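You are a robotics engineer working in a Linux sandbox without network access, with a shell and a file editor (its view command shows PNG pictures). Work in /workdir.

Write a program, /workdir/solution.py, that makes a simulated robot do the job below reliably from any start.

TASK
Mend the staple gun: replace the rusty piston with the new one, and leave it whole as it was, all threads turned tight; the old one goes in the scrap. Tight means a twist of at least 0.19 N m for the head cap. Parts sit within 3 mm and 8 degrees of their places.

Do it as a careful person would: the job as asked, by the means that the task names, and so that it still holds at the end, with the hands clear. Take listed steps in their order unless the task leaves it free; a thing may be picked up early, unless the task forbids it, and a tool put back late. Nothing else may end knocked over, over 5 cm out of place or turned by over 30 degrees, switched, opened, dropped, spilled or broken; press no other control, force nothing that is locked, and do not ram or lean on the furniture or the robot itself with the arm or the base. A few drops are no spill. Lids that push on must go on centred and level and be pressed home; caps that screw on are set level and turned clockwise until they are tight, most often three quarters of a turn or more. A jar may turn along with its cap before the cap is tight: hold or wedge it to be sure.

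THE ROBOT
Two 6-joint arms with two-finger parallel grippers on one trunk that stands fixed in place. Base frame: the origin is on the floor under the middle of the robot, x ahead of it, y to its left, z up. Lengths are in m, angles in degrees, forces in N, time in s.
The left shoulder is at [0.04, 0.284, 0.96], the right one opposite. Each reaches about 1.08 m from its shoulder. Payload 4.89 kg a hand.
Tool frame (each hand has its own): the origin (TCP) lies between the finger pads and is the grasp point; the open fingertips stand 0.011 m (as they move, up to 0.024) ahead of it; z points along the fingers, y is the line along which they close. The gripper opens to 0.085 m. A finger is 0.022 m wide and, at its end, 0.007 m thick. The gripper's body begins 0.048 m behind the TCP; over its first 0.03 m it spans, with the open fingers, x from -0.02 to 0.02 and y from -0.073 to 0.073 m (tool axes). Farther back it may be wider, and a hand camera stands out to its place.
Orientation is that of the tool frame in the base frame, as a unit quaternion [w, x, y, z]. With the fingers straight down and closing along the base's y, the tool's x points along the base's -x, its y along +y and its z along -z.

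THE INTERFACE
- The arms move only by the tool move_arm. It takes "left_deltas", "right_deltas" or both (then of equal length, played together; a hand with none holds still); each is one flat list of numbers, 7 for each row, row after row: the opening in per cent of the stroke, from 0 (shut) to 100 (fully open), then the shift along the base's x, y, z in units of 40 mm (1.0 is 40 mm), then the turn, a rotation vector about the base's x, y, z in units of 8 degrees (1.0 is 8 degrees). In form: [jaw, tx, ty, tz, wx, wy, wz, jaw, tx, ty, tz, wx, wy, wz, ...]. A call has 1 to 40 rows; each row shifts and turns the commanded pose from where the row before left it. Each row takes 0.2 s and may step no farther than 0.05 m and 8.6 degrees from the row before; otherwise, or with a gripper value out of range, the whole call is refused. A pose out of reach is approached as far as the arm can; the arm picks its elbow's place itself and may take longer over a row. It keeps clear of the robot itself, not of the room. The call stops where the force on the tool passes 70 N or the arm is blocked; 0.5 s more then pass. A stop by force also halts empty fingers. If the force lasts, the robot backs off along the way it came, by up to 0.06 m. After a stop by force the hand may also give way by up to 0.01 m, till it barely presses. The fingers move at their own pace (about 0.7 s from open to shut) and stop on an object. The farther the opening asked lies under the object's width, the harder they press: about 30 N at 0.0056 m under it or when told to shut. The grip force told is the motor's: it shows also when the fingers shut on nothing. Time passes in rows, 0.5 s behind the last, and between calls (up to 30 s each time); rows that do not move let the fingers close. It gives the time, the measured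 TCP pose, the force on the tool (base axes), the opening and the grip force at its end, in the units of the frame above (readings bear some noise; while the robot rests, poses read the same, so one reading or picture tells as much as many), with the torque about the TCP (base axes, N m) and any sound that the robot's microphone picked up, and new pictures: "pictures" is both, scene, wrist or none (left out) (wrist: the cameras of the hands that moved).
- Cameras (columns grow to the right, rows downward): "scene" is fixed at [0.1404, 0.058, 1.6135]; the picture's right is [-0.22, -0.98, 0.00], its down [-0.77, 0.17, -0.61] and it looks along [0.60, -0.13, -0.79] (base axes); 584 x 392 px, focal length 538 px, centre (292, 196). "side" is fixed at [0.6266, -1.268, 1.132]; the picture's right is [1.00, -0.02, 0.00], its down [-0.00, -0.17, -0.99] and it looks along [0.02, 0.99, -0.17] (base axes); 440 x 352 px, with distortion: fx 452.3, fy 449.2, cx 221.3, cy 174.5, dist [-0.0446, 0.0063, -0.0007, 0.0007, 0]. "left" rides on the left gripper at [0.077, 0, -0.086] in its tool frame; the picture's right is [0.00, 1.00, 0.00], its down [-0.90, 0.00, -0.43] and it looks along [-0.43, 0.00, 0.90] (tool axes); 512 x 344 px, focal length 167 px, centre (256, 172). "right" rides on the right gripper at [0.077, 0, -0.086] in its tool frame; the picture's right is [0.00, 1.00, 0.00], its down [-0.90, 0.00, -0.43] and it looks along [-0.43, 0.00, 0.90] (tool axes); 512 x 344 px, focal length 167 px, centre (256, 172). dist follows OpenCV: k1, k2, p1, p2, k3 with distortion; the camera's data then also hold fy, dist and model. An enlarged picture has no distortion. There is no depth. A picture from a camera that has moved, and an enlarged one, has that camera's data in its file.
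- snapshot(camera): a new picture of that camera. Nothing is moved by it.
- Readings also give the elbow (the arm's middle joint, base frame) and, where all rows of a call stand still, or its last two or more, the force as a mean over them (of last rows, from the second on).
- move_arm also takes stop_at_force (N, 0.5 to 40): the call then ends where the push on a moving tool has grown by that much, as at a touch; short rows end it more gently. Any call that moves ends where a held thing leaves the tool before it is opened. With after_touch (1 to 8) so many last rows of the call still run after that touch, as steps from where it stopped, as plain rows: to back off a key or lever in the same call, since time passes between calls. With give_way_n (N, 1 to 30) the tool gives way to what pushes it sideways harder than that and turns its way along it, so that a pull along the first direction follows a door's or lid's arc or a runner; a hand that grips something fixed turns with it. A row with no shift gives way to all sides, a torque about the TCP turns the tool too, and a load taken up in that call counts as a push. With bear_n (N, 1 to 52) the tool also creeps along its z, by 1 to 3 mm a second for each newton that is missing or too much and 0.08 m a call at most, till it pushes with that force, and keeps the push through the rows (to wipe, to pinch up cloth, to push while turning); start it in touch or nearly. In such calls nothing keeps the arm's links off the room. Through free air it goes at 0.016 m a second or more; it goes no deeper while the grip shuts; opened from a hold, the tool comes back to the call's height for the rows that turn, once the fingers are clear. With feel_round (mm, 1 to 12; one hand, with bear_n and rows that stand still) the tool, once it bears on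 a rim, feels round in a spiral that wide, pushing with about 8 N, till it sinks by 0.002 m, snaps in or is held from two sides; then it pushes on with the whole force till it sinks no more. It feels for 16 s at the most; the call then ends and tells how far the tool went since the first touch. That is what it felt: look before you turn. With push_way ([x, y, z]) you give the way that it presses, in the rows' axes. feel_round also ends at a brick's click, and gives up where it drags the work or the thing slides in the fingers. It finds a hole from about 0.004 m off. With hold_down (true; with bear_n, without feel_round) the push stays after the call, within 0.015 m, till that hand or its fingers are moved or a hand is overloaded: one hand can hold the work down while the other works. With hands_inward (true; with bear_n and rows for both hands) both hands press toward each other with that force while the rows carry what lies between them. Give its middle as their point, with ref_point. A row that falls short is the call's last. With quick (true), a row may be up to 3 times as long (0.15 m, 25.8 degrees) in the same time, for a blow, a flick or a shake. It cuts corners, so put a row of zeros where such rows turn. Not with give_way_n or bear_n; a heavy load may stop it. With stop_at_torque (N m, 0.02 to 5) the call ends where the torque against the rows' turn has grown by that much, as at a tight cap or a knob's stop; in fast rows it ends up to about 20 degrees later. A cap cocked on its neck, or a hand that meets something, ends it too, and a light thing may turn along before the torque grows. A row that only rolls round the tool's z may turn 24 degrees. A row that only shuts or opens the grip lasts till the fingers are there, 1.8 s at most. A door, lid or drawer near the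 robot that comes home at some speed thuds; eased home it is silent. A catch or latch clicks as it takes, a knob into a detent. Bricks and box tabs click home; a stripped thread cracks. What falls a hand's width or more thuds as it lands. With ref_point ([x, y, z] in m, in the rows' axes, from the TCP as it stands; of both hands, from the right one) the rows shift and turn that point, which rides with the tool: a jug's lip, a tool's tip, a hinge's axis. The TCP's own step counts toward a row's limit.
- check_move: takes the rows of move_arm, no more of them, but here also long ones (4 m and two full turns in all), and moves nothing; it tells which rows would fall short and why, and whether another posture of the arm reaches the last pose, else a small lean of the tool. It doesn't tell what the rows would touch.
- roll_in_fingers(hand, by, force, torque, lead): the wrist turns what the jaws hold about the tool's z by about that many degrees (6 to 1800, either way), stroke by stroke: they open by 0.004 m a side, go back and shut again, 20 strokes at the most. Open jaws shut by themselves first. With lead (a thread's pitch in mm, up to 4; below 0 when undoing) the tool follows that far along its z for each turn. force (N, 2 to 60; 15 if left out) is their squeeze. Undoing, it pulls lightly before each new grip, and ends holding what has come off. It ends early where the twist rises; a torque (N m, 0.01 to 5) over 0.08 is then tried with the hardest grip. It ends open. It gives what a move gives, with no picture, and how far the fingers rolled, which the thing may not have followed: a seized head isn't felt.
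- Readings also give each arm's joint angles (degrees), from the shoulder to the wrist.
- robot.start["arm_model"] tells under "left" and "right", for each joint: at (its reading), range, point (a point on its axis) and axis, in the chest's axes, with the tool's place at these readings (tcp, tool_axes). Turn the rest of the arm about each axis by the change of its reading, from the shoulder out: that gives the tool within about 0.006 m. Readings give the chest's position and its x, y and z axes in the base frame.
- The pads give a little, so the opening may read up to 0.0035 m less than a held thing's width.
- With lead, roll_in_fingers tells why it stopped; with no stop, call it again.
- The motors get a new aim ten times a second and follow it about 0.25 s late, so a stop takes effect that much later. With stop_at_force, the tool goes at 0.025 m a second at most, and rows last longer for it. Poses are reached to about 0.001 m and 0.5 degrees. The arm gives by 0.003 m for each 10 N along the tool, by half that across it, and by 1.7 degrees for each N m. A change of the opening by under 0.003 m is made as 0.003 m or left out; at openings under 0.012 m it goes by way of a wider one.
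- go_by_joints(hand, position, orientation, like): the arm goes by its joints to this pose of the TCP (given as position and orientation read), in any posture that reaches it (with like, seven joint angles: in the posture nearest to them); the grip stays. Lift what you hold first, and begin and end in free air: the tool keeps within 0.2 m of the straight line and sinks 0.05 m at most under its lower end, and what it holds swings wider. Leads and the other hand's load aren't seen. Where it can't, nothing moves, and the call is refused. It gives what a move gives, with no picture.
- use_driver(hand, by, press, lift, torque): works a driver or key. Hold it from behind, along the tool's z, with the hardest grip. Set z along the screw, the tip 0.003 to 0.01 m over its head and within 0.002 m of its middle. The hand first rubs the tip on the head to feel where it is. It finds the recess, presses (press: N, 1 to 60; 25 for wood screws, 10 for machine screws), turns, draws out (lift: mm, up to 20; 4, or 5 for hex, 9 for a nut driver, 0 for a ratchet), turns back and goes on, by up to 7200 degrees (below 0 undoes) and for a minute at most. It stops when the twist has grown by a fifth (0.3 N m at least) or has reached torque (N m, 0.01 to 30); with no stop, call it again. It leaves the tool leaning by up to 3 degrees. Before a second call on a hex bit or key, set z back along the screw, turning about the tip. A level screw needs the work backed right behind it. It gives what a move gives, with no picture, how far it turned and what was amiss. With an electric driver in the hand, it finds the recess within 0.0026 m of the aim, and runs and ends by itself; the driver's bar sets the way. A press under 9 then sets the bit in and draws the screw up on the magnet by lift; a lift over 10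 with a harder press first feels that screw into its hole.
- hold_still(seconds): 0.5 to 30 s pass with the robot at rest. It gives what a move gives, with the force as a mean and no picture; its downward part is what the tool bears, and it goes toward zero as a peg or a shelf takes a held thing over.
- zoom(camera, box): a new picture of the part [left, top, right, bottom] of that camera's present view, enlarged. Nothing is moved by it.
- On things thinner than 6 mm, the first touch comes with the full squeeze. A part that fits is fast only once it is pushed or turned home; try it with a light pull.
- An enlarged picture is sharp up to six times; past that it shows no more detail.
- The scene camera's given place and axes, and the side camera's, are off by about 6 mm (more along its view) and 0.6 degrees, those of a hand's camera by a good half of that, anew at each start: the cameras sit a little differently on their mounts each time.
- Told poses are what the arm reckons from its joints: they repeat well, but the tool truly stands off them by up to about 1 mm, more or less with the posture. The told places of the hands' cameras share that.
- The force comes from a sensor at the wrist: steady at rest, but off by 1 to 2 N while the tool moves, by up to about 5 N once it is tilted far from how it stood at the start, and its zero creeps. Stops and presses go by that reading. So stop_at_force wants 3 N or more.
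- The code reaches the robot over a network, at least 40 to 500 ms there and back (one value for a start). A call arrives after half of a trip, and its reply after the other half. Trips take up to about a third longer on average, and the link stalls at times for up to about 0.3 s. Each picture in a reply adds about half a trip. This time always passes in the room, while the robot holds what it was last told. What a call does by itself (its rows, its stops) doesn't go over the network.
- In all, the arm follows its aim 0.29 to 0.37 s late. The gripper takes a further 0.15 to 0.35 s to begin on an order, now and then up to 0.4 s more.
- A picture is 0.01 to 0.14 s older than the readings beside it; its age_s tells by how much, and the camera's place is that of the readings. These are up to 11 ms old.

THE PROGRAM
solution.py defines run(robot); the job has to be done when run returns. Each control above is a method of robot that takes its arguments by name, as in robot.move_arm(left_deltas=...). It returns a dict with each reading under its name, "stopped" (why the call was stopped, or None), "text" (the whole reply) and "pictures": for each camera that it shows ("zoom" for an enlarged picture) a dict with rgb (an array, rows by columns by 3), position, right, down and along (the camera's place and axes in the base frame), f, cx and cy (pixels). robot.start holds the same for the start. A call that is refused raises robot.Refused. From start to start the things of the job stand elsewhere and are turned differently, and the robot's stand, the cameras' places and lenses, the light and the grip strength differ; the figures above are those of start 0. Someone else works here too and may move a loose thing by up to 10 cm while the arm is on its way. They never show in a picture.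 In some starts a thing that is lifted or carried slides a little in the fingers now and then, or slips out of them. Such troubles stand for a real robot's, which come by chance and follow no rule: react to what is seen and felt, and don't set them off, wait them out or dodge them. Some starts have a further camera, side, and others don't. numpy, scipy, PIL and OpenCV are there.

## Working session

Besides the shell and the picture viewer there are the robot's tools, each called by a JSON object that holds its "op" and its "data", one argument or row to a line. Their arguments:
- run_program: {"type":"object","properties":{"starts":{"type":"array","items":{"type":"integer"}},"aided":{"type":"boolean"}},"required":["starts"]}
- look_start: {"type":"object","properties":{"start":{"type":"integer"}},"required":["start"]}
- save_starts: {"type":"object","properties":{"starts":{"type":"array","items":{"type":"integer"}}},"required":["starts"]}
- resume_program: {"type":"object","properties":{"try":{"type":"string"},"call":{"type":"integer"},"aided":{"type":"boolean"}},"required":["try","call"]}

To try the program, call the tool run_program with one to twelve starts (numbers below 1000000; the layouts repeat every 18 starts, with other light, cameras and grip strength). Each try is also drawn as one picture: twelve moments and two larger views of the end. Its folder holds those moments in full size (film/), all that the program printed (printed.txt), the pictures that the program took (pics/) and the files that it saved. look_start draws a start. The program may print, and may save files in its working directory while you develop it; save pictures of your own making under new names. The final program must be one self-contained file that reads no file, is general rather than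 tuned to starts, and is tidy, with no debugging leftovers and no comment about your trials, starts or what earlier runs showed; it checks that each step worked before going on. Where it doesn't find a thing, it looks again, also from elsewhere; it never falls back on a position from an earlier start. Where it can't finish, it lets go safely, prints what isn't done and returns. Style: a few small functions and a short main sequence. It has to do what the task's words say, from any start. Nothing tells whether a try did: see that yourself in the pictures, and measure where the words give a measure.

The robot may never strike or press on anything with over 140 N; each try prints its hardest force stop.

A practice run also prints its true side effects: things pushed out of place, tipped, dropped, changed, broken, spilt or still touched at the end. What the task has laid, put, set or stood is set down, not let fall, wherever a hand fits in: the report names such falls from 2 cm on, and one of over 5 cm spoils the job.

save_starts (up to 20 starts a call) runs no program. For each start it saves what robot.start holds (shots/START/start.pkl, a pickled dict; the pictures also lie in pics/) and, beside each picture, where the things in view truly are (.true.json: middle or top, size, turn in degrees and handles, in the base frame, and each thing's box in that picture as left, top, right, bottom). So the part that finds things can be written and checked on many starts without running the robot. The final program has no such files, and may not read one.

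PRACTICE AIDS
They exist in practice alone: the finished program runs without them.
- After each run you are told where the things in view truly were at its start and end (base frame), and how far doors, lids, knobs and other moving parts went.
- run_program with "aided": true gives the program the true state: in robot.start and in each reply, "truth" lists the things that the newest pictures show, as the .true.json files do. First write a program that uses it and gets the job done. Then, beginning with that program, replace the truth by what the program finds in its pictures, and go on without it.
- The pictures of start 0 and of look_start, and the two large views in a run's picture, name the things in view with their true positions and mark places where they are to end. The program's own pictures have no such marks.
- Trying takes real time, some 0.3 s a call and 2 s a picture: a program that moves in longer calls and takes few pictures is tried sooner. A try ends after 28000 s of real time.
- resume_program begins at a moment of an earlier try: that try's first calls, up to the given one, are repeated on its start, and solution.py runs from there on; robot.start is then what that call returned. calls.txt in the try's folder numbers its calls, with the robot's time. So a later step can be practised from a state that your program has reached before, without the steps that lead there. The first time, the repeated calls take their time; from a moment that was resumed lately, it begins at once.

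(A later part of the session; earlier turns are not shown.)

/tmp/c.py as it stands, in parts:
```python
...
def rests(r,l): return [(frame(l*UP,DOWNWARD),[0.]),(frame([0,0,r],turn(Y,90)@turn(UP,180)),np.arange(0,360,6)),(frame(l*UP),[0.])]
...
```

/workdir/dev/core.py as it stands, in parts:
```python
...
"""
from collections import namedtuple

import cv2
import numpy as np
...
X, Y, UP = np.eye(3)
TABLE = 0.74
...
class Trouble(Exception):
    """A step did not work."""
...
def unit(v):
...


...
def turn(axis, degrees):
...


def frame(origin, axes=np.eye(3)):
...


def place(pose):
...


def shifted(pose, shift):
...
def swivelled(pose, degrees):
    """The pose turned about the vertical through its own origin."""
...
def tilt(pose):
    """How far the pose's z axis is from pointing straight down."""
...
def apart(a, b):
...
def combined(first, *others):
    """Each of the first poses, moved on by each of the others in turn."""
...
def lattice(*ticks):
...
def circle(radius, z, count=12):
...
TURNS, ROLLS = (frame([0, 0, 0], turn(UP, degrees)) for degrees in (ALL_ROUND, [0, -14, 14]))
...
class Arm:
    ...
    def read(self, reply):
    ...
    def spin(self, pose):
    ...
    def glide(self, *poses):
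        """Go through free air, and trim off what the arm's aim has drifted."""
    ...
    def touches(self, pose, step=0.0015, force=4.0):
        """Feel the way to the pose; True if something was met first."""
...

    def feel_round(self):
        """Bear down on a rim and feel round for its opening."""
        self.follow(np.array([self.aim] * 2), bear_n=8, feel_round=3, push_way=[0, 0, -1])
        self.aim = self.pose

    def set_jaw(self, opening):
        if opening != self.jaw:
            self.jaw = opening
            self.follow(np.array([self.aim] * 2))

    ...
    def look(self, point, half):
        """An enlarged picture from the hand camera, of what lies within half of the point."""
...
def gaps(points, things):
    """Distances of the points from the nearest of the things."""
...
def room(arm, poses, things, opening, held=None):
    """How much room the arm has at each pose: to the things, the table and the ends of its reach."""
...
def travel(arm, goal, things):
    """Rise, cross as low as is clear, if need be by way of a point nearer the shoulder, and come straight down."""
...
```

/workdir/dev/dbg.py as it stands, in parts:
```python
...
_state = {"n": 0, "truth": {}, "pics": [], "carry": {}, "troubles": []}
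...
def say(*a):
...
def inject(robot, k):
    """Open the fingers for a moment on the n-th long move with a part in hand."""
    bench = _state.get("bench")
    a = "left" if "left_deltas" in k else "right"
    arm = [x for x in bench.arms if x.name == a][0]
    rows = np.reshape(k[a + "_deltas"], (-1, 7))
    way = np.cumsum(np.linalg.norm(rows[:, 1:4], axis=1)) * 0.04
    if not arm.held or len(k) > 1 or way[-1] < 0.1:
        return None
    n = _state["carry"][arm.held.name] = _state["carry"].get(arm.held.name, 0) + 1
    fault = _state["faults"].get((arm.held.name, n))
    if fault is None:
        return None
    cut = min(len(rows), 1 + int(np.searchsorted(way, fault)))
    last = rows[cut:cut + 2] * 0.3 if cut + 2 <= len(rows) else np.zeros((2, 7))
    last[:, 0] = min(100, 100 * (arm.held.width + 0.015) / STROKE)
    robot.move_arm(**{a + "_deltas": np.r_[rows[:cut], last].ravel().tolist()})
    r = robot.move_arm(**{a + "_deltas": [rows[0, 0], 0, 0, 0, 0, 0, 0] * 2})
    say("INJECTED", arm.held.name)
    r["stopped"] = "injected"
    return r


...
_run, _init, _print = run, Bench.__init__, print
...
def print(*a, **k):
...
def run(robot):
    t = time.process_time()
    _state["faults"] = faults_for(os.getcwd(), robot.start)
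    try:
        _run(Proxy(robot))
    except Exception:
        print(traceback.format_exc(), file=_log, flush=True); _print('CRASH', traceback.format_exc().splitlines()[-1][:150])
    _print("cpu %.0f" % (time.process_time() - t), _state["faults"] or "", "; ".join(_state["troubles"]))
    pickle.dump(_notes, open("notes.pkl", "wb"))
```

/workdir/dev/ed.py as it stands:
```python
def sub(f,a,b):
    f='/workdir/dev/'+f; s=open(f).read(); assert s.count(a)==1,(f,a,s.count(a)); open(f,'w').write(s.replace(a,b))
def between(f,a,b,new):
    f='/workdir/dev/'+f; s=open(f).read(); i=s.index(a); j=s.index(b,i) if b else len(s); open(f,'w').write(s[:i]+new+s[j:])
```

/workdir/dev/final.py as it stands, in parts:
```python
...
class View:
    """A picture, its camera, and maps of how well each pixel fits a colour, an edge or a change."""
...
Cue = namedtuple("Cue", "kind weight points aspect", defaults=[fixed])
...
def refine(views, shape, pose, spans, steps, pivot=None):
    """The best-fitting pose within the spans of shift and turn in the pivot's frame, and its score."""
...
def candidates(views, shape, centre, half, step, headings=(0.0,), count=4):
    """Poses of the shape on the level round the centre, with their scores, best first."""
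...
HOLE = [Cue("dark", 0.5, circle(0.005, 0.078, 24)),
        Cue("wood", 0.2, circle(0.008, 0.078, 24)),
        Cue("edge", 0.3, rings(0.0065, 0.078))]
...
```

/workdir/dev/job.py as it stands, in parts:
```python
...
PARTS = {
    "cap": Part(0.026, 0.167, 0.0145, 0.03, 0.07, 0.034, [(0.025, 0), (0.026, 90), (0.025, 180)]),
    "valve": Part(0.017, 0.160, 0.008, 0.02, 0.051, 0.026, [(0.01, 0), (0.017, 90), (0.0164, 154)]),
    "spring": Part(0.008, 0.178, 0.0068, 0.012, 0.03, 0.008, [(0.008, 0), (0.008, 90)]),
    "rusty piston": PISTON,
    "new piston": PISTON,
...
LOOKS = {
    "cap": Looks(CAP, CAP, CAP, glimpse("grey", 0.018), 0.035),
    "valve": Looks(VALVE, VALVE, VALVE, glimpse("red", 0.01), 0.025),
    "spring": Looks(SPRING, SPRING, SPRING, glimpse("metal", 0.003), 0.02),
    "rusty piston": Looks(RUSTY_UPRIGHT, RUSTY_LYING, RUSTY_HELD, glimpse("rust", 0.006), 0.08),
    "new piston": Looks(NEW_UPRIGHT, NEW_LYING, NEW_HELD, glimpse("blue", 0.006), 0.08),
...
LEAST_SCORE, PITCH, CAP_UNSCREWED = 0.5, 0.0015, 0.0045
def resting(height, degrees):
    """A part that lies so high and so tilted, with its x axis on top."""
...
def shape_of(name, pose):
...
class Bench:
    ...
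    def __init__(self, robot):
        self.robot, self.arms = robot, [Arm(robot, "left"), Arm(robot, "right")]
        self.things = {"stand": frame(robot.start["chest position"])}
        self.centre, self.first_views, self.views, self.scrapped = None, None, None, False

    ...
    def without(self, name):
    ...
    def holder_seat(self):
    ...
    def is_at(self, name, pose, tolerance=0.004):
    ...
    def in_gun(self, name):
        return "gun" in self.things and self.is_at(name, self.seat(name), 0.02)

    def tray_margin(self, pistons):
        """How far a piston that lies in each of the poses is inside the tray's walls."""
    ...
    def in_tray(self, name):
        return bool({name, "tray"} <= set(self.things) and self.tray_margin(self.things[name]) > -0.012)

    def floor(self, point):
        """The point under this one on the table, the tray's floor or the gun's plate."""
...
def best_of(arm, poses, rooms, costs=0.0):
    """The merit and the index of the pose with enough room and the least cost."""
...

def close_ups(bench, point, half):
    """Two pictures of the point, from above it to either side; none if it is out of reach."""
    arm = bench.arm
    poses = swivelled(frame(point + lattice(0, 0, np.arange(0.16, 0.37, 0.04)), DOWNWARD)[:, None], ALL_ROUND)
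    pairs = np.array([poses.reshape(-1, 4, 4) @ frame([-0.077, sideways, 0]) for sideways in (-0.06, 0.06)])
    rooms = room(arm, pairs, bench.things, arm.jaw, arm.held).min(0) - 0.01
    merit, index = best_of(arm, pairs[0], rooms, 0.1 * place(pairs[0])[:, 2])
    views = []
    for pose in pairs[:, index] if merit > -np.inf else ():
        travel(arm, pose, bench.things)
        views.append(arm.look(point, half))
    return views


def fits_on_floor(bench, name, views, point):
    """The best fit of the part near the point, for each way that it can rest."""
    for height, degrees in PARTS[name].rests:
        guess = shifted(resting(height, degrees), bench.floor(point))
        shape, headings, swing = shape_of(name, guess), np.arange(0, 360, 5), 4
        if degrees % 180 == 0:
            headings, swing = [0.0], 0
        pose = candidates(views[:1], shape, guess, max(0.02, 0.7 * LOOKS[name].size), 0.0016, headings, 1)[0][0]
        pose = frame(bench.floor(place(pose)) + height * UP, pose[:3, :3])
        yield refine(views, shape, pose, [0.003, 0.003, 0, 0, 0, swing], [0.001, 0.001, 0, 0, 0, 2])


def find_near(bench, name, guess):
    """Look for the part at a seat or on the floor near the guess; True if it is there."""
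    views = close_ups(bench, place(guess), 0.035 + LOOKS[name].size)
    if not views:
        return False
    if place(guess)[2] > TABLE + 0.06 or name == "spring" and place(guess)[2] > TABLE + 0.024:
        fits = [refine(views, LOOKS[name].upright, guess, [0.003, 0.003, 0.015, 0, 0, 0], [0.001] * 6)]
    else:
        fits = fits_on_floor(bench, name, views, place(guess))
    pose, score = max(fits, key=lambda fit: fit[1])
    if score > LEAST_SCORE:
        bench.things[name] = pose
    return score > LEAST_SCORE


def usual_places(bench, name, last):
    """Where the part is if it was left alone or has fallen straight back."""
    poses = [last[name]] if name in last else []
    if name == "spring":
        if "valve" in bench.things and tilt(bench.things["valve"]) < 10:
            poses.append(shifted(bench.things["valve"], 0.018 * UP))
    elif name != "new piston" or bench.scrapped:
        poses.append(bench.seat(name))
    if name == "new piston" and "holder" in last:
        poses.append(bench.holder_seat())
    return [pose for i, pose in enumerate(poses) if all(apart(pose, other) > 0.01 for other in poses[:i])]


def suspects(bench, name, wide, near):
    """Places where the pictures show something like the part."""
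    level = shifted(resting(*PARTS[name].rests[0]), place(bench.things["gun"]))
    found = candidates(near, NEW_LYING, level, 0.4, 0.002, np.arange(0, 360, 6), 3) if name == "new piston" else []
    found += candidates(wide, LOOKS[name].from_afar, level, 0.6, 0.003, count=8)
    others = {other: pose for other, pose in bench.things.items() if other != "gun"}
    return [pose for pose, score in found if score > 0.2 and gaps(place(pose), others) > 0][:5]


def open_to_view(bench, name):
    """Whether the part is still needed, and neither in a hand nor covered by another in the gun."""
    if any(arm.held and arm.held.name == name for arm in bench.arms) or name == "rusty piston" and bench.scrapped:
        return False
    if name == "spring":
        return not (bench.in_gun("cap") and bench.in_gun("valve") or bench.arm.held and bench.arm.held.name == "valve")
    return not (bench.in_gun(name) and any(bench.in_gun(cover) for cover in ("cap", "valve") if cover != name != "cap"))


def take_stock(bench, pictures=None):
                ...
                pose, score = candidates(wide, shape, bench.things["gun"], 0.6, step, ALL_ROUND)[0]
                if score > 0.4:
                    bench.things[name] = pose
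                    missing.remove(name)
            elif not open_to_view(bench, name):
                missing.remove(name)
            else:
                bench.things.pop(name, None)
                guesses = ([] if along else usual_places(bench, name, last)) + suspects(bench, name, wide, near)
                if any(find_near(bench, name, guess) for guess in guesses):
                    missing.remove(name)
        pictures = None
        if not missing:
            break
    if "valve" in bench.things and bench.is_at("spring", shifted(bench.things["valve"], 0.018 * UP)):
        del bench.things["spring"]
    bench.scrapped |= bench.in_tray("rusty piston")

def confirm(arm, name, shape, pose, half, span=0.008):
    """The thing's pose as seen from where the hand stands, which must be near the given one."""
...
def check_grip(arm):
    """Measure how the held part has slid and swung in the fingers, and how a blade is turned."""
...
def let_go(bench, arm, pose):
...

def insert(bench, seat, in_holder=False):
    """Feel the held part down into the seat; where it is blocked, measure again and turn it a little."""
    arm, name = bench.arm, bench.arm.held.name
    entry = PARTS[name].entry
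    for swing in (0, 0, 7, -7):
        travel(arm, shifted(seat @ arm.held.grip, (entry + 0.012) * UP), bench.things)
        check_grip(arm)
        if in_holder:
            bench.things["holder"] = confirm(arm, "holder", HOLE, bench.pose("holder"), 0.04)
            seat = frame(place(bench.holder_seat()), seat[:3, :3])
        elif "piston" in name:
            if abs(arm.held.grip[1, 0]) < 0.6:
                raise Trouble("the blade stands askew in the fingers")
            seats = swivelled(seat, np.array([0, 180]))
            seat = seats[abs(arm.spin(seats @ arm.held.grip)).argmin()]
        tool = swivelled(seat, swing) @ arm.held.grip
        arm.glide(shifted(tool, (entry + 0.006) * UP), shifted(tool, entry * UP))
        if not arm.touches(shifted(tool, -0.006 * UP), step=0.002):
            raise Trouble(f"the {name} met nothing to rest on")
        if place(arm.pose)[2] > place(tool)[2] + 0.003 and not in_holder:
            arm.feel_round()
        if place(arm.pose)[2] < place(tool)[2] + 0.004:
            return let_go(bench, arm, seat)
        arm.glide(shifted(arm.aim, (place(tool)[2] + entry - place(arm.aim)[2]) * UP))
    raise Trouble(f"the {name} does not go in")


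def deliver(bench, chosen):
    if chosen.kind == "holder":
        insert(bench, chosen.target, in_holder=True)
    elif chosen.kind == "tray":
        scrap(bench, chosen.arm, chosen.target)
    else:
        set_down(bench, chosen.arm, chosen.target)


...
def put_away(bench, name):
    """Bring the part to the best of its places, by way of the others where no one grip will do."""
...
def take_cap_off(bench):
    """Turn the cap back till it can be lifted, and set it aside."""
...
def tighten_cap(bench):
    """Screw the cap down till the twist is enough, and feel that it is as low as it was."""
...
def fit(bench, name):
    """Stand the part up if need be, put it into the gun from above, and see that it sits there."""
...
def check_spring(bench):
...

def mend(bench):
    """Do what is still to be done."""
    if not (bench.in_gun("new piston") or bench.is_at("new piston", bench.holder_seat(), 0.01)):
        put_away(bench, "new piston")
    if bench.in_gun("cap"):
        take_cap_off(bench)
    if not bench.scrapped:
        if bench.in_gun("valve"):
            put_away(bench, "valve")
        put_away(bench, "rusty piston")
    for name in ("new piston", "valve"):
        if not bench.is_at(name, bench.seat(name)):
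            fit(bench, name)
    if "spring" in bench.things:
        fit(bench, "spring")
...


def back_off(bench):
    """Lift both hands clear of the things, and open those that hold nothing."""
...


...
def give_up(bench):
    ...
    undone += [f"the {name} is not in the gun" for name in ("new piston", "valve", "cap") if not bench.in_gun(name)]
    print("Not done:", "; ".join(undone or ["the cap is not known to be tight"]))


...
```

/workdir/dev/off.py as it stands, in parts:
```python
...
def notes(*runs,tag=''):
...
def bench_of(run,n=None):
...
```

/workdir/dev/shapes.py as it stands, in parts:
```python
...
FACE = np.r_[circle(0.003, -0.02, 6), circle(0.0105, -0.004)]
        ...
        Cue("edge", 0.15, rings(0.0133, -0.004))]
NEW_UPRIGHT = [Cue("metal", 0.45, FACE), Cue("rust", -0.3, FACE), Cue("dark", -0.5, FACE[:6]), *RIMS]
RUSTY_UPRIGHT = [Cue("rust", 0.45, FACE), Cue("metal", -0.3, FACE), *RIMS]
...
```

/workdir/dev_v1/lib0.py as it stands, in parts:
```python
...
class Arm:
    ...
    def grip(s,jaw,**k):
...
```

```bash
cd /workdir; cat > /tmp/e.py <<'E'
exec(open('/workdir/dev/ed.py').read())
sub('shapes.py','Cue("dark", -0.5, FACE[:6])','Cue("dark", -0.8, FACE[:6])')
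between('core.py','    def feel_round(','    def set_jaw(','')
between('job.py','def close_ups(','def usual_places(','''def close_ups(bench, point, half):
    """Two pictures of the point, from either side and as near and steep as can be; none if it is out of reach."""
    arm, stands = bench.arm, lattice([0, 20, 40], np.arange(0.16, 0.37, 0.04))
    poses = combined(frame(point) @ TURNS, frame([0, 0, 0], turn(Y, 180 - stands[:, 0])) @ frame(-stands[:, 1:] * UP))
    pairs = np.array([poses @ frame([-0.077, sideways, 0]) for sideways in (-0.06, 0.06)])
    rooms = room(arm, pairs, bench.things, arm.jaw, arm.held).min(0) - 0.01
    merit, index = best_of(arm, pairs[0], rooms, np.tile(stands @ [0.001, 0.1], len(TURNS)))
    views = []
    for pose in pairs[:, index] if merit > -np.inf else ():
        travel(arm, pose, bench.things)
        views.append(arm.look(point, half))
    return views


def fits_on_floor(bench, name, views, point):
    """The best fit of the part near the point, for each way that it can rest."""
    for height, degrees in PARTS[name].rests:
        guess = shifted(resting(height, degrees), bench.floor(point))
        shape, headings, swing = shape_of(name, guess), np.arange(0, 360, 5), 4
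        if degrees % 180 == 0:
            headings, swing = [0.0], 0
        pose = candidates(views[:1], shape, guess, max(0.025, 0.7 * LOOKS[name].size), 0.0016, headings, 1)[0][0]
        level = frame(bench.floor(place(pose)) + height * UP, pose[:3, :3])
        yield refine(views, shape, level, [0.003, 0.003, 0, 0, 0, swing], [0.001, 0.001, 0, 0, 0, 2])
        if "piston" in name:
            yield fit_propped(views, shape, pose)


def fit_propped(views, shape, pose):
    """The fit of a piston with an end on something: on the same line of sight, but higher and tipped."""
    ray = unit(place(views[0].camera) - place(pose))
    across = unit(np.cross(ray, pose[:3, 2]))
    pose = shifted(pose, 0.009 * ray)
    pivot = frame(place(pose), np.stack([np.cross(across, ray), across, ray], 1))
    pose, score = refine(views, shape, pose, [0.0015, 0.0015, 0.015, 0, 32, 10], [0.0015, 0.0015, 0.003, 0, 4, 2], pivot)
    return pose, score - 0.1


def find_near(bench, name, guess):
    """Look for the part at a seat or on the floor near the guess; True if it is there."""
    views = close_ups(bench, place(guess), 0.035 + LOOKS[name].size)
    if not views:
        return False
    if place(guess)[2] > TABLE + 0.06 or name == "spring" and place(guess)[2] > TABLE + 0.024:
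        fits = [refine(views, LOOKS[name].upright, guess, [0.003, 0.003, 0.015, 0, 0, 0], [0.001] * 6)]
    else:
        fits = fits_on_floor(bench, name, views, place(guess))
    pose, score = max(fits, key=lambda fit: fit[1])
    if score > LEAST_SCORE:
        bench.things[name] = pose
    return score > LEAST_SCORE


def distinct(poses, distance):
    return [pose for i, pose in enumerate(poses) if all(apart(pose, other) > distance for other in poses[:i])]


''')
sub('job.py','''    return [pose for i, pose in enumerate(poses) if all(apart(pose, other) > 0.01 for other in poses[:i])]''','''    return distinct(poses, 0.01)''')
between('job.py','def suspects(','def open_to_view(','''def suspects(bench, name, wide, near):
    """Places where the pictures show something like the part, the likeliest first."""
    level, found = shifted(resting(*PARTS[name].rests[0]), place(bench.things["gun"])), []
    for views in (wide, *zip(wide)):
        found += candidates(views, LOOKS[name].from_afar, level, 0.6, 0.003, count=3)
    for view in near if "piston" in name else ():
        found += candidates([view], LOOKS[name].lying, level, 0.5, 0.002, np.arange(0, 360, 6), 1)
    others = bench.without("gun")
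    found = [pose for pose, score in sorted(found, key=lambda pair: -pair[1]) if score > 0.25]
    return distinct([pose for pose in found if gaps(place(pose), others) > 0], 0.015)[:5]


''')
between('job.py','def insert(','def deliver(','''def feel_in(arm, tool, height, radius):
    """Feel down from the height to the tool's pose, and where a rim is met, round about; gives the height left."""
    for offset in np.r_[circle(0, 0, 1), circle(radius, 0, 6)]:
        arm.glide(shifted(tool, offset + (height + 0.003) * UP))
        if not arm.touches(shifted(tool, offset - 0.006 * UP), step=0.002):
            raise Trouble(f"the {arm.held.name} met nothing to rest on")
        height = place(arm.pose)[2] - place(tool)[2]
        if height < 0.002:
            break
    return height


def insert(bench, seat, in_holder=False):
    """Put the held part into the seat; where it stays blocked, measure again, search wider and turn it a little."""
    arm, name = bench.arm, bench.arm.held.name
    entry = PARTS[name].entry
    for radius, swing in ((0.0013, 0), (0.0022, 0), (0.0013, 7), (0.0013, -7)):
        travel(arm, shifted(seat @ arm.held.grip, (entry + 0.012) * UP), bench.things)
        check_grip(arm)
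        if in_holder:
            bench.things["holder"] = confirm(arm, "holder", HOLE, bench.pose("holder"), 0.04)
            seat = frame(place(bench.holder_seat()), seat[:3, :3])
        elif "piston" in name:
            if abs(arm.held.grip[1, 0]) < 0.6:
                raise Trouble("the blade stands askew in the fingers")
            seats = swivelled(seat, np.array([0, 180]))
            seat = seats[abs(arm.spin(seats @ arm.held.grip)).argmin()]
        tool = swivelled(seat, swing) @ arm.held.grip
        arm.glide(shifted(tool, (entry + 0.008) * UP))
        if feel_in(arm, tool, entry, radius) < 0.005:
            return let_go(bench, arm, seat)
        arm.glide(shifted(arm.aim, (place(tool)[2] + entry - place(arm.aim)[2]) * UP))
    raise Trouble(f"the {name} does not go in")


''')
sub('job.py','self.is_at(name, self.seat(name), 0.02)','self.is_at(name, self.seat(name), 0.05)')
sub('job.py','''self.centre, self.first_views, self.views, self.scrapped = None, None, None, False''','''self.centre = self.first_views = self.views = None
        self.scrapped = self.closed = False''')
sub('job.py','self.tray_margin(self.things[name]) > -0.012)','self.tray_margin(self.things[name]) > -0.007)')
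between('job.py','def mend(','def back_off(','''def take_apart(bench):
    if bench.in_gun("cap"):
        take_cap_off(bench)
    if bench.in_gun("rusty piston"):
        if bench.in_gun("valve"):
            put_away(bench, "valve")
        put_away(bench, "rusty piston")


def put_together(bench):
    for name in ("new piston", "valve"):
        if not bench.is_at(name, bench.seat(name)):
            fit(bench, name)
    if "spring" in bench.things:
        fit(bench, "spring")
        del bench.things["spring"]
    check_spring(bench)
    fit(bench, "cap")
    tighten_cap(bench)
    bench.closed = True


def mend(bench):
    """Do what is still to be done."""
    if not bench.closed:
        if not (bench.in_gun("new piston") or bench.is_at("new piston", bench.holder_seat(), 0.01)):
            put_away(bench, "new piston")
        take_apart(bench)
        put_together(bench)
    if not bench.scrapped:
        put_away(bench, "rusty piston")


''')
sub('job.py','''    elif name != "new piston" or bench.scrapped:''','''    elif name != "new piston" or not bench.in_gun("rusty piston"):''')
sub('job.py','''    print("Not done:", "; ".join(undone or ["the cap is not known to be tight"]))''','''    undone += [] if bench.closed else ["the cap is not screwed tight"]
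    print("Not done:", "; ".join(undone))''')
E
python3 /tmp/e.py; ./mk; cat > /tmp/a.py <<'E'
exec(open('/workdir/dev/off.py').read())
for d in sorted(glob.glob('/workdir/runs/02[36]*')):
    r=d.split('/')[-1]; N=notes(r); cal=[n for n in N if n['tag'].startswith('calib')][0]
    f=[n for n in N if n['tag']=='find_near new piston True'][0]
    b=bench_of(r,f['n']); b.things.pop('new piston'); ov=N[0]
    V=[View(p,cal['mount'],cal['tint']) for p in ov['pictures']]; t=time.time()
    S=suspects(b,'new piston',V[::2],V[1::2]); t=time.time()-t
    fits=list(fits_on_floor(b,'new piston',views(f),place(f['args'][0])))
    print(r[9:],[int(1000*apart(s,f['pose'])) for s in S],'%.0fs'%t,'flat %.2f prop %.2f tilt %.0f dz %.1f true'%(fits[0][1],fits[1][1],tilt(fits[1][0]),1000*(place(fits[1][0])-place(fits[0][0]))[2]),f['truth']['new piston']['tilt'])
E
python3 /tmp/a.py
```

```text
36 [2, 681, 704, 712] 4s flat 0.95 prop 0.85 tilt 84 dz -0.4 true 83
37 [4] 4s flat 0.91 prop 0.83 tilt 84 dz 0.8 true 83
38 [0] 4s flat 0.93 prop 0.83 tilt 85 dz -0.3 true 83
39 [1, 804, 745, 775] 4s flat 0.92 prop 0.83 tilt 84 dz 0.8 true 83
40 [2, 860, 828] 4s flat 0.89 prop 0.81 tilt 90 dz -0.1 true 89
41 [1, 173, 637, 733, 629] 4s flat 0.89 prop 0.80 tilt 82 dz 0.8 true 83
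42 [1] 4s flat 0.92 prop 0.83 tilt 84 dz 0.3 true 83
43 [2, 126] 4s flat 0.85 prop 0.77 tilt 82 dz 1.5 true 83
44 [3] 4s flat 0.87 prop 0.79 tilt 84 dz 1.5 true 83
45 [0, 368] 3s flat 0.93 prop 0.84 tilt 84 dz 0.7 true 83
46 [2] 3s flat 0.92 prop 0.82 tilt 84 dz 0.5 true 83
47 [1] 3s flat 0.94 prop 0.85 tilt 85 dz 0.4 true 83
48 [3] 3s flat 0.90 prop 0.80 tilt 80 dz 0.0 true 83
49 [0, 858, 886, 874] 4s flat 0.78 prop 0.82 tilt 91 dz -0.5 true 89
50 [2, 235] 4s flat 0.90 prop 0.81 tilt 82 dz 0.7 true 83
51 [1, 662, 670, 653] 3s flat 0.84 prop 0.74 tilt 84 dz 0.3 true 83
52 [0] 4s flat 0.88 prop 0.80 tilt 83 dz 2.4 true 83
53 [0] 3s flat 0.91 prop 0.82 tilt 85 dz 0.3 true 83
56 [3] 4s flat 0.89 prop 0.81 tilt 85 dz -1.3 true 83
60 [2] 3s flat 0.92 prop 0.83 tilt 85 dz -0.8 true 83
61 [1, 110] 3s flat 0.88 prop 0.78 tilt 82 dz 0.6 true 83
64 [1] 3s flat 0.90 prop 0.81 tilt 86 dz 0.4 true 83
```

```bash
cd /workdir; cat > /tmp/e.py <<'E'
exec(open('/workdir/dev/ed.py').read())
sub('job.py','''                guesses = ([] if along else usual_places(bench, name, last)) + suspects(bench, name, wide, near)
''','''                guesses = chain([] if along else usual_places(bench, name, last), suspects(bench, name, wide, near))
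''')
sub('job.py','''    return distinct([pose for pose in found if gaps(place(pose), others) > 0], 0.015)[:5]''','''    yield from distinct([pose for pose in found if gaps(place(pose), others) > 0], 0.015)[:5]''')
sub('core.py','from collections import namedtuple\n','from collections import namedtuple\nfrom itertools import chain\n')
sub('dbg.py','np.searchsorted(way, fault)','np.searchsorted(way, fault * way[-1])')
sub('dbg.py','''_print("cpu %.0f" % (time.process_time() - t), _state["faults"] or "", "; ".join(_state["troubles"]))''','''_print("; ".join(_state["troubles"])[:260])''')
E
python3 /tmp/e.py; cat > dev/faults.py <<'E'
def faults_for(folder, start):
    k = int(folder.split("start")[-1])
    if not 1000 <= k < 5000:
        return {}
    rng = np.random.default_rng(k)
    kinds = [("new piston", 1), ("cap", 1), ("valve", 1), ("rusty piston", 1), ("new piston", 2), ("valve", 2), ("cap", 2)]
    faults = {kinds[k % 7]: round(rng.uniform(0.02, 0.9), 2)}
    say("faults", faults)
    return faults
E
./mk
```

```text
(no output)
```

{"op": "run_program", "data": {
  "starts": [1001,1002,1003,1004,1005,1006,1007,1008,1009,1010,1011,1012],
  "aided": true
}}

```text
start 1001: the program ran to its end; ended at 518 s after 228 calls; force stops 0; side effects: none; picture: runs/027_start1001/film.png
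truly, at the start (base frame, m): new piston middle [0.573, -0.128, 0.75], turned 89.0 degrees; head cap middle [0.558, -0.31, 0.907], turned -90.0 degrees; scrap top [0.533, -0.663, 0.744], turned -120.0 degrees; piston holder middle [0.466, -0.222, 0.779], turned -121.0 degrees; scrap tray middle [0.533, -0.663, 0.755], turned -120.0 degrees
truly, at the end (base frame, m): new piston middle [0.559, -0.309, 0.855], turned -84.0 degrees; head cap middle [0.558, -0.31, 0.907], turned 72.0 degrees; rusty piston middle [0.536, -0.675, 0.754], turned 156.0 degrees; scrap top [0.533, -0.663, 0.744], turned -120.0 degrees
41 the new piston slipped out of the fingers

start 1002: the program did not end by itself; ended at 47 s after 30 calls; force stops 0; side effects: none; picture: runs/027_start1002/film.png
truly, at the start (base frame, m): new piston middle [0.595, -0.083, 0.75], turned 81.0 degrees; head cap middle [0.684, -0.037, 0.907], turned -45.0 degrees; scrap top [0.952, -0.319, 0.744], turned -48.0 degrees; piston holder middle [0.589, 0.075, 0.779], turned -24.0 degrees
truly, at the end (base frame, m): new piston middle [0.595, -0.083, 0.75], turned 81.0 degrees; head cap middle [0.684, -0.037, 0.907], turned -45.0 degrees; scrap top [0.952, -0.319, 0.744], turned -48.0 degrees; piston holder middle [0.589, 0.075, 0.779], turned -24.0 degrees; scrap tray middle [0.952, -0.319, 0.755], turned -48.0 degrees; leaflet middle [0.909, 0.207, 0.873], turned -25.0 degrees

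start 1003: the program ran to its end; ended at 646 s after 293 calls; force stops 0; side effects: none; picture: runs/027_start1003/film.png
truly, at the start (base frame, m): new piston middle [0.687, 0.124, 0.753], turned 90.0 degrees; head cap middle [0.649, 0.069, 0.907], turned -45.0 degrees; scrap top [0.839, -0.17, 0.744], turned -49.0 degrees; piston holder middle [0.566, 0.25, 0.779], turned -39.0 degrees
truly, at the end (base frame, m): new piston middle [0.649, 0.069, 0.855], turned 135.0 degrees; head cap middle [0.649, 0.069, 0.907], turned 55.0 degrees; rusty piston middle [0.824, -0.171, 0.754], turned -137.0 degrees; scrap top [0.839, -0.17, 0.744], turned -49.0 degrees
73 the cap slipped out of the fingers; 111 the valve slipped out of the fingers

start 1004: the program ran to its end; ended at 518 s after 225 calls; force stops 0; side effects: none; picture: runs/027_start1004/film.png
truly, at the start (base frame, m): new piston middle [0.754, 0.11, 0.75], turned 71.0 degrees; head cap middle [0.72, -0.001, 0.907], turned -45.0 degrees; scrap top [0.952, -0.26, 0.744], turned -48.0 degrees; piston holder middle [0.597, 0.047, 0.779], turned -65.0 degrees
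truly, at the end (base frame, m): new piston middle [0.72, -0.001, 0.855], turned 132.0 degrees; head cap middle [0.72, -0.001, 0.907], turned 99.0 degrees; rusty piston middle [0.964, -0.257, 0.753], turned -147.0 degrees; scrap top [0.952, -0.26, 0.744], turned -48.0 degrees
101 the rusty piston slipped out of the fingers

start 1005: the program ran to its end; ended at 578 s after 259 calls; force stops 0; side effects: none; picture: runs/027_start1005/film.png
truly, at the start (base frame, m): new piston middle [0.5, 0.078, 0.75], turned 69.0 degrees; head cap middle [0.649, -0.001, 0.907], turned -45.0 degrees; scrap top [0.91, -0.157, 0.744], turned -54.0 degrees; piston holder middle [0.504, 0.12, 0.779], turned -7.0 degrees
truly, at the end (base frame, m): new piston middle [0.649, -0.002, 0.855], turned -47.0 degrees; head cap middle [0.649, -0.001, 0.907], turned 57.0 degrees; rusty piston middle [0.923, -0.156, 0.753], turned -8.0 degrees; scrap top [0.91, -0.157, 0.744], turned -54.0 degrees
50 the new piston slipped out of the fingers; 72 the right arm fell short; 92 the right arm fell short

start 1006: the program ran to its end; ended at 624 s after 270 calls; force stops 0; side effects: none; picture: runs/027_start1006/film.png
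truly, at the start (base frame, m): new piston middle [0.441, -0.192, 0.75], turned 86.0 degrees; head cap middle [0.458, -0.31, 0.907], turned -90.0 degrees; scrap top [0.494, -0.612, 0.744], turned -95.0 degrees; piston holder middle [0.507, -0.118, 0.779], turned -63.0 degrees; scrap tray middle [0.494, -0.612, 0.755], turned -95.0 degrees
truly, at the end (base frame, m): new piston middle [0.459, -0.31, 0.855], turned 90.0 degrees; head cap middle [0.458, -0.31, 0.907], turned 69.0 degrees; rusty piston middle [0.486, -0.601, 0.754], turned -153.0 degrees; scrap top [0.494, -0.612, 0.744], turned -95.0 degrees
100 the rusty piston slipped out of the fingers; 165 the valve slipped out of the fingers

start 1007: the program ran to its end; ended at 497 s after 220 calls; force stops 0; side effects: none; picture: runs/027_start1007/film.png
truly, at the start (base frame, m): new piston middle [0.332, -0.291, 0.75], turned -62.0 degrees; head cap middle [0.408, -0.41, 0.907], turned -90.0 degrees; scrap top [0.397, -0.71, 0.744], turned -94.0 degrees; piston holder middle [0.514, -0.289, 0.779], turned -78.0 degrees
truly, at the end (base frame, m): new piston middle [0.409, -0.41, 0.855], turned 89.0 degrees; head cap middle [0.408, -0.41, 0.907], turned 4.0 degrees; rusty piston middle [0.385, -0.694, 0.754], turned 34.0 degrees; scrap top [0.397, -0.71, 0.744], turned -94.0 degrees
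144 the cap slipped out of the fingers

start 1008: the program did not end by itself; ended at 53 s after 30 calls; force stops 0; side effects: none; picture: runs/027_start1008/film.png
truly, at the start (base frame, m): new piston middle [0.561, -0.024, 0.75], turned 20.0 degrees; head cap middle [0.649, -0.001, 0.907], turned -45.0 degrees; scrap top [0.807, -0.267, 0.744], turned -44.0 degrees
truly, at the end (base frame, m): new piston middle [0.561, -0.024, 0.75], turned 20.0 degrees; head cap middle [0.649, -0.001, 0.907], turned -45.0 degrees; scrap top [0.807, -0.267, 0.744], turned -44.0 degrees; leaflet middle [0.829, 0.131, 0.873], turned -62.0 degrees; scrap tray middle [0.807, -0.267, 0.755], turned -44.0 degrees; piston holder middle [0.491, 0.096, 0.779], turned -39.0 degrees

start 1009: the program ran to its end; ended at 472 s after 229 calls; force stops 0; side effects: none; picture: runs/027_start1009/film.png
truly, at the start (base frame, m): new piston middle [0.433, -0.258, 0.75], turned -35.0 degrees; head cap middle [0.508, -0.36, 0.907], turned -90.0 degrees; scrap top [0.537, -0.747, 0.744], turned -62.0 degrees
truly, at the end (base frame, m): new piston middle [0.508, -0.36, 0.855], turned -88.0 degrees; head cap middle [0.508, -0.36, 0.907], turned -131.0 degrees; rusty piston middle [0.525, -0.735, 0.754], turned -122.0 degrees; scrap top [0.537, -0.747, 0.744], turned -62.0 degrees
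73 the cap slipped out of the fingers

start 1010: the program ran to its end; ended at 148 s after 71 calls; force stops 2, the hardest at 99 N; side effects: wgun holder is still touched; wgun piston does not stay where it was left; wgun holder does not stay where it was left; picture: runs/027_start1010/film.png
truly, at the start (base frame, m): new piston middle [0.67, 0.285, 0.75], turned 113.0 degrees; head cap middle [0.72, 0.14, 0.907], turned -45.0 degrees; scrap top [0.989, -0.082, 0.744], turned -45.0 degrees; piston holder middle [0.532, 0.201, 0.779], turned -83.0 degrees
truly, at the end (base frame, m): new piston middle [0.536, 0.229, 0.8], turned 145.0 degrees; head cap middle [0.72, 0.14, 0.907], turned -45.0 degrees; scrap top [0.989, -0.082, 0.744], turned -45.0 degrees; piston holder middle [0.54, 0.222, 0.788], turned -78.0 degrees
53 the left arm fell short; 58 the left arm fell short; 61 the left arm fell short; 64 the left arm fell short; 67 the left arm fell short; 68  the rusty piston is not in the scrap; the new pist; 71 the left arm fell short

start 1011: the program ran to its end; ended at 506 s after 231 calls; force stops 0; side effects: none; picture: runs/027_start1011/film.png
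truly, at the start (base frame, m): new piston middle [0.742, 0.083, 0.75], turned -171.0 degrees; head cap middle [0.649, -0.001, 0.907], turned -45.0 degrees; scrap top [0.887, -0.27, 0.744], turned -12.0 degrees; piston holder middle [0.641, 0.2, 0.779], turned -37.0 degrees; leaflet middle [0.86, 0.248, 0.873], turned -58.0 degrees
truly, at the end (base frame, m): new piston middle [0.649, -0.002, 0.855], turned -44.0 degrees; head cap middle [0.649, -0.001, 0.907], turned 102.0 degrees; rusty piston middle [0.891, -0.26, 0.754], turned 46.0 degrees; scrap top [0.887, -0.27, 0.744], turned -12.0 degrees; scrap tray middle [0.887, -0.27, 0.755], turned -12.0 degrees; brown swatch middle [1.169, -0.571, 0.756], turned -45.0 degrees
102 the rusty piston slipped out of the fingers; 230 there is no clear way for the right arm

start 1012: the program ran to its end; ended at 400 s after 162 calls; force stops 0; side effects: none; picture: runs/027_start1012/film.png
truly, at the start (base frame, m): new piston middle [0.672, -0.125, 0.753], turned -99.0 degrees; head cap middle [0.649, -0.001, 0.907], turned -45.0 degrees; scrap top [0.815, -0.23, 0.744], turned -57.0 degrees; piston holder middle [0.602, 0.187, 0.779], turned -77.0 degrees
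truly, at the end (base frame, m): new piston middle [0.574, 0.136, 0.749], turned -21.0 degrees; head valve middle [0.479, 0.189, 0.753], turned 31.0 degrees; valve spring middle [0.479, 0.189, 0.768], turned 31.0 degrees; head cap middle [0.519, 0.069, 0.765], turned 106.0 degrees; rusty piston middle [0.798, -0.228, 0.754], turned -136.0 degrees; scrap top [0.815, -0.23, 0.744], turned -57.0 degrees; piston holder middle [0.6, 0.193, 0.779], turned -77.0 degrees; leaflet middle [0.944, 0.032, 0.873], turned -65.0 degrees
108 the new piston slipped out of the fingers; 151 there is no clear way for the right arm; 152 there is no clear way for the right arm; 153 there is no clear way for the right arm; 154 there is no clear way for the right arm; 154 there is no clear way for the
```

```bash
cd /workdir; tail -3 runs/027_start1002/log.txt | cut -c1-200; cat runs/027_start1002/printed.txt | tail -5; free -g | head -2; nproc; ulimit -v; awk '/^#34 plan/,/^#58/' runs/027_start1010/log.txt | cut -c1-260
```

```text
  27 t44 r n6 j100 [ 0.6069 -0.0956  1.0685] F [0.1 0.1 0.4] Mz 0.01 w 0.0852 g 0.2
  29 t47 r n5 j100 [ 0.7213 -0.1264  1.0684] F [0.  0.3 0.1] Mz -0.01 w 0.0852 g 0.0
#30 find_near cap True [ 0.6845 -0.0363  0.909 ] tilt 0.0 scores [0.78]
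               total        used        free      shared  buff/cache   available
Mem:               3           0           3           0           0           3
2
unlimited
#34 plan new piston left holder [0.5326 0.2025 0.8226] tilt 0 lean 66 merit 0.022 ways 15 cpu 0
  35 t69 l n2 j35 [0.7356 0.2072 0.9141] F [-0.1  0.4  0.2] Mz 0.0 w 0.0296 g 0.0
  36 t74 l n19 j35 [0.7222 0.3061 0.8071] F [1.  0.2 0.8] Mz 0.01 w 0.0296 g 0.1
#37 confirm new piston [0.6981 0.2965 0.7545] tilt 83.0 scores [0.81]
  38 t76 l n1 j35 [0.7222 0.306  0.8019] F [1.1 0.1 0.9] Mz 0.02 w 0.0296 g 0.1
  39 t78 l n8 j35 _force=6 [0.7224 0.3061 0.7716] F [0.7 0.1 1.1] Mz 0.02 w 0.0296 g 0.0
  40 t80 l n2 j0 [0.7223 0.3061 0.7716] F [0.5 0.2 0.9] Mz 0.02 w 0.014 g 44.8
     truth new piston [0.67, 0.285, 0.751] 112.0 83 [47.9 -0.3 36.1]
  41 t86 l n24 j0 [0.5256 0.1914 0.9481] F [-1.5 -2.6  1.9] Mz 0.16 w 0.014 g 44.3
     truth new piston [0.534, 0.203, 0.89] 147.0 0 [47.4 -0.4 36.6]
#42 check_grip new piston [0.5331 0.2031 0.9187] tilt 0.4 scores [1.45 1.45]
#43 confirm holder [0.5311 0.1998 0.7406] tilt 180.0 scores [0.95]
  44 t90 l n1 j0 [0.5248 0.1886 0.9449] F [-1.2 -2.   1. ] Mz 0.14 w 0.014 g 45.0
     truth new piston [0.533, 0.2, 0.887] 147.0 1 [47.  -0.1 36.6]
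  45 t91 l n1 j0 [0.5238 0.1885 0.9398] F [-1.6 -2.3  1.3] Mz 0.13 w 0.014 g 44.9
     truth new piston [0.532, 0.2, 0.882] 147.0 1 [46.9 -0.1 36.7]
  46 t100 l n40 j0 _force=4.0 [0.5243 0.189  0.8602] F [-1.6 -2.3  1.7] Mz 0.15 w 0.014 g 44.3
     truth new piston [0.532, 0.2, 0.802] 147.0 1 [47.5  0.1 36.2]
  47 t103 l n7 j0 _force=4.0 [0.5245 0.189  0.8515] F [-1.7 -2.2  2.5] Mz 0.09 w 0.014 g 44.6 stopped in row 7 (left hand): touch
     truth new piston [0.532, 0.2, 0.793] 147.0 1 [47.8  0.2 36.2]
  48 t105 l n2 j35 [0.5244 0.189  0.8516] F [-1.6 -2.3  1.8] Mz 0.13 w 0.0304 g 0.1
     truth new piston [0.532, 0.201, 0.793] 147.0 0 [47.6  0.7 37.1]
  49 t107 l n1 j35 [0.5238 0.1889 0.8865] F [-1.8 -2.4  1.1] Mz 0.1 w 0.0304 g 0.2
  50 t109 l n2 j82 [0.5248 0.1907 0.8768] F [ 10.6  -1.6 -59.8] Mz 0.35 w 0.068 g 0.0
  51 t114 l n38 j82 [0.5535 0.2114 0.8333] F [ 0.9 -0.3 14.6] Mz -0.22 w 0.0708 g 0.1
     truth new piston [0.54, 0.198, 0.793] 130.0 1 [ 41.3  10.2 -13.4]
     truth piston holder [0.542, 0.2, 0.78] -86.0 1 [53.8 11.1 -9.1]
  52 t115 l n40 j82 [0.5551 0.2118 0.8328] F [-0.1 -1.4  7.1] Mz -0.15 w 0.0712 g 0.0
     truth new piston [0.541, 0.198, 0.793] 130.0 0 [ 40.9  10.3 -14. ]
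     truth piston holder [0.542, 0.2, 0.779] -86.0 0 [ 54.4  12.1 -10.1]
  53 t117 l n2 j82 [0.5554 0.2122 0.8327] F [ 2.7 -2.9 10.7] Mz 0.1 w 0.0712 g 0.2
     truth piston holder [0.543, 0.2, 0.779] -86.0 0 [ 54.4  11.2 -10.2]
#53 !!! Trouble: the left arm fell short
  54 t119 l n2 j98 [0.5544 0.2208 0.8333] F [ 0.3 11.2 33. ] Mz -1.23 w 0.082 g 0.0 stops so far: 1, the hardest at 99 N stopped in row 1 (left hand): the force on the tool passed its limit at 99 N (the readings
     truth new piston [0.539, 0.199, 0.794] 131.0 3 [ 41.2   9.4 -21.7]
     truth piston holder [0.541, 0.2, 0.78] -86.0 3 [ 54.9  10.5 -18.2]
  55 t122 l n5 j98 [0.5497 0.2264 0.8348] F [10.1 -2.6 35.4] Mz 0.54 w 0.0816 g 0.0 stops so far: 2, the hardest at 99 N stopped in row 2 (left hand): the force on the tool passed its limit at 85 N (the readings
     truth new piston [0.537, 0.2, 0.795] 131.0 5 [ 42.4   7.7 -24.2]
     truth piston holder [0.54, 0.201, 0.782] -85.0 5 [ 55.2   8.6 -20.3]
  56 t125 l n2 j100 [0.5497 0.2293 0.835 ] F [ 4.  -0.8 24.7] Mz 0.27 w 0.0832 g 0.0 stops so far: 2, the hardest at 99 N
     truth new piston [0.54, 0.206, 0.796] 139.0 5 [ 41.4   6.5 -20.1]
     truth piston holder [0.543, 0.207, 0.782] -77.0 5 [ 55.1   7.5 -16.1]
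  57 t126 l n29 j100 [0.5494 0.2288 0.835 ] F [ 2.5 -0.5 18.9] Mz 0.05 w 0.0836 g 0.1 stops so far: 2, the hardest at 99 N
     truth piston holder [0.542, 0.207, 0.782] -77.0 5 [ 54.9   8.2 -15.9]
  58 t128 l n27 j100 [0.5455 0.2274 0.8352] F [10.5 -3.5 20.2] Mz 0.79 w 0.0836 g 0.0 stops so far: 3, the hardest at 99 N stopped in row 1 (left hand): the arm was blocked (hand on something outside); the command
     truth new piston [0.538, 0.204, 0.797] 139.0 8 [ 41.    4.5 -19.1]
     truth piston holder [0.54, 0.206, 0.783] -78.0 8 [ 54.3   7.  -14.6]
#58 overview   scores []
```

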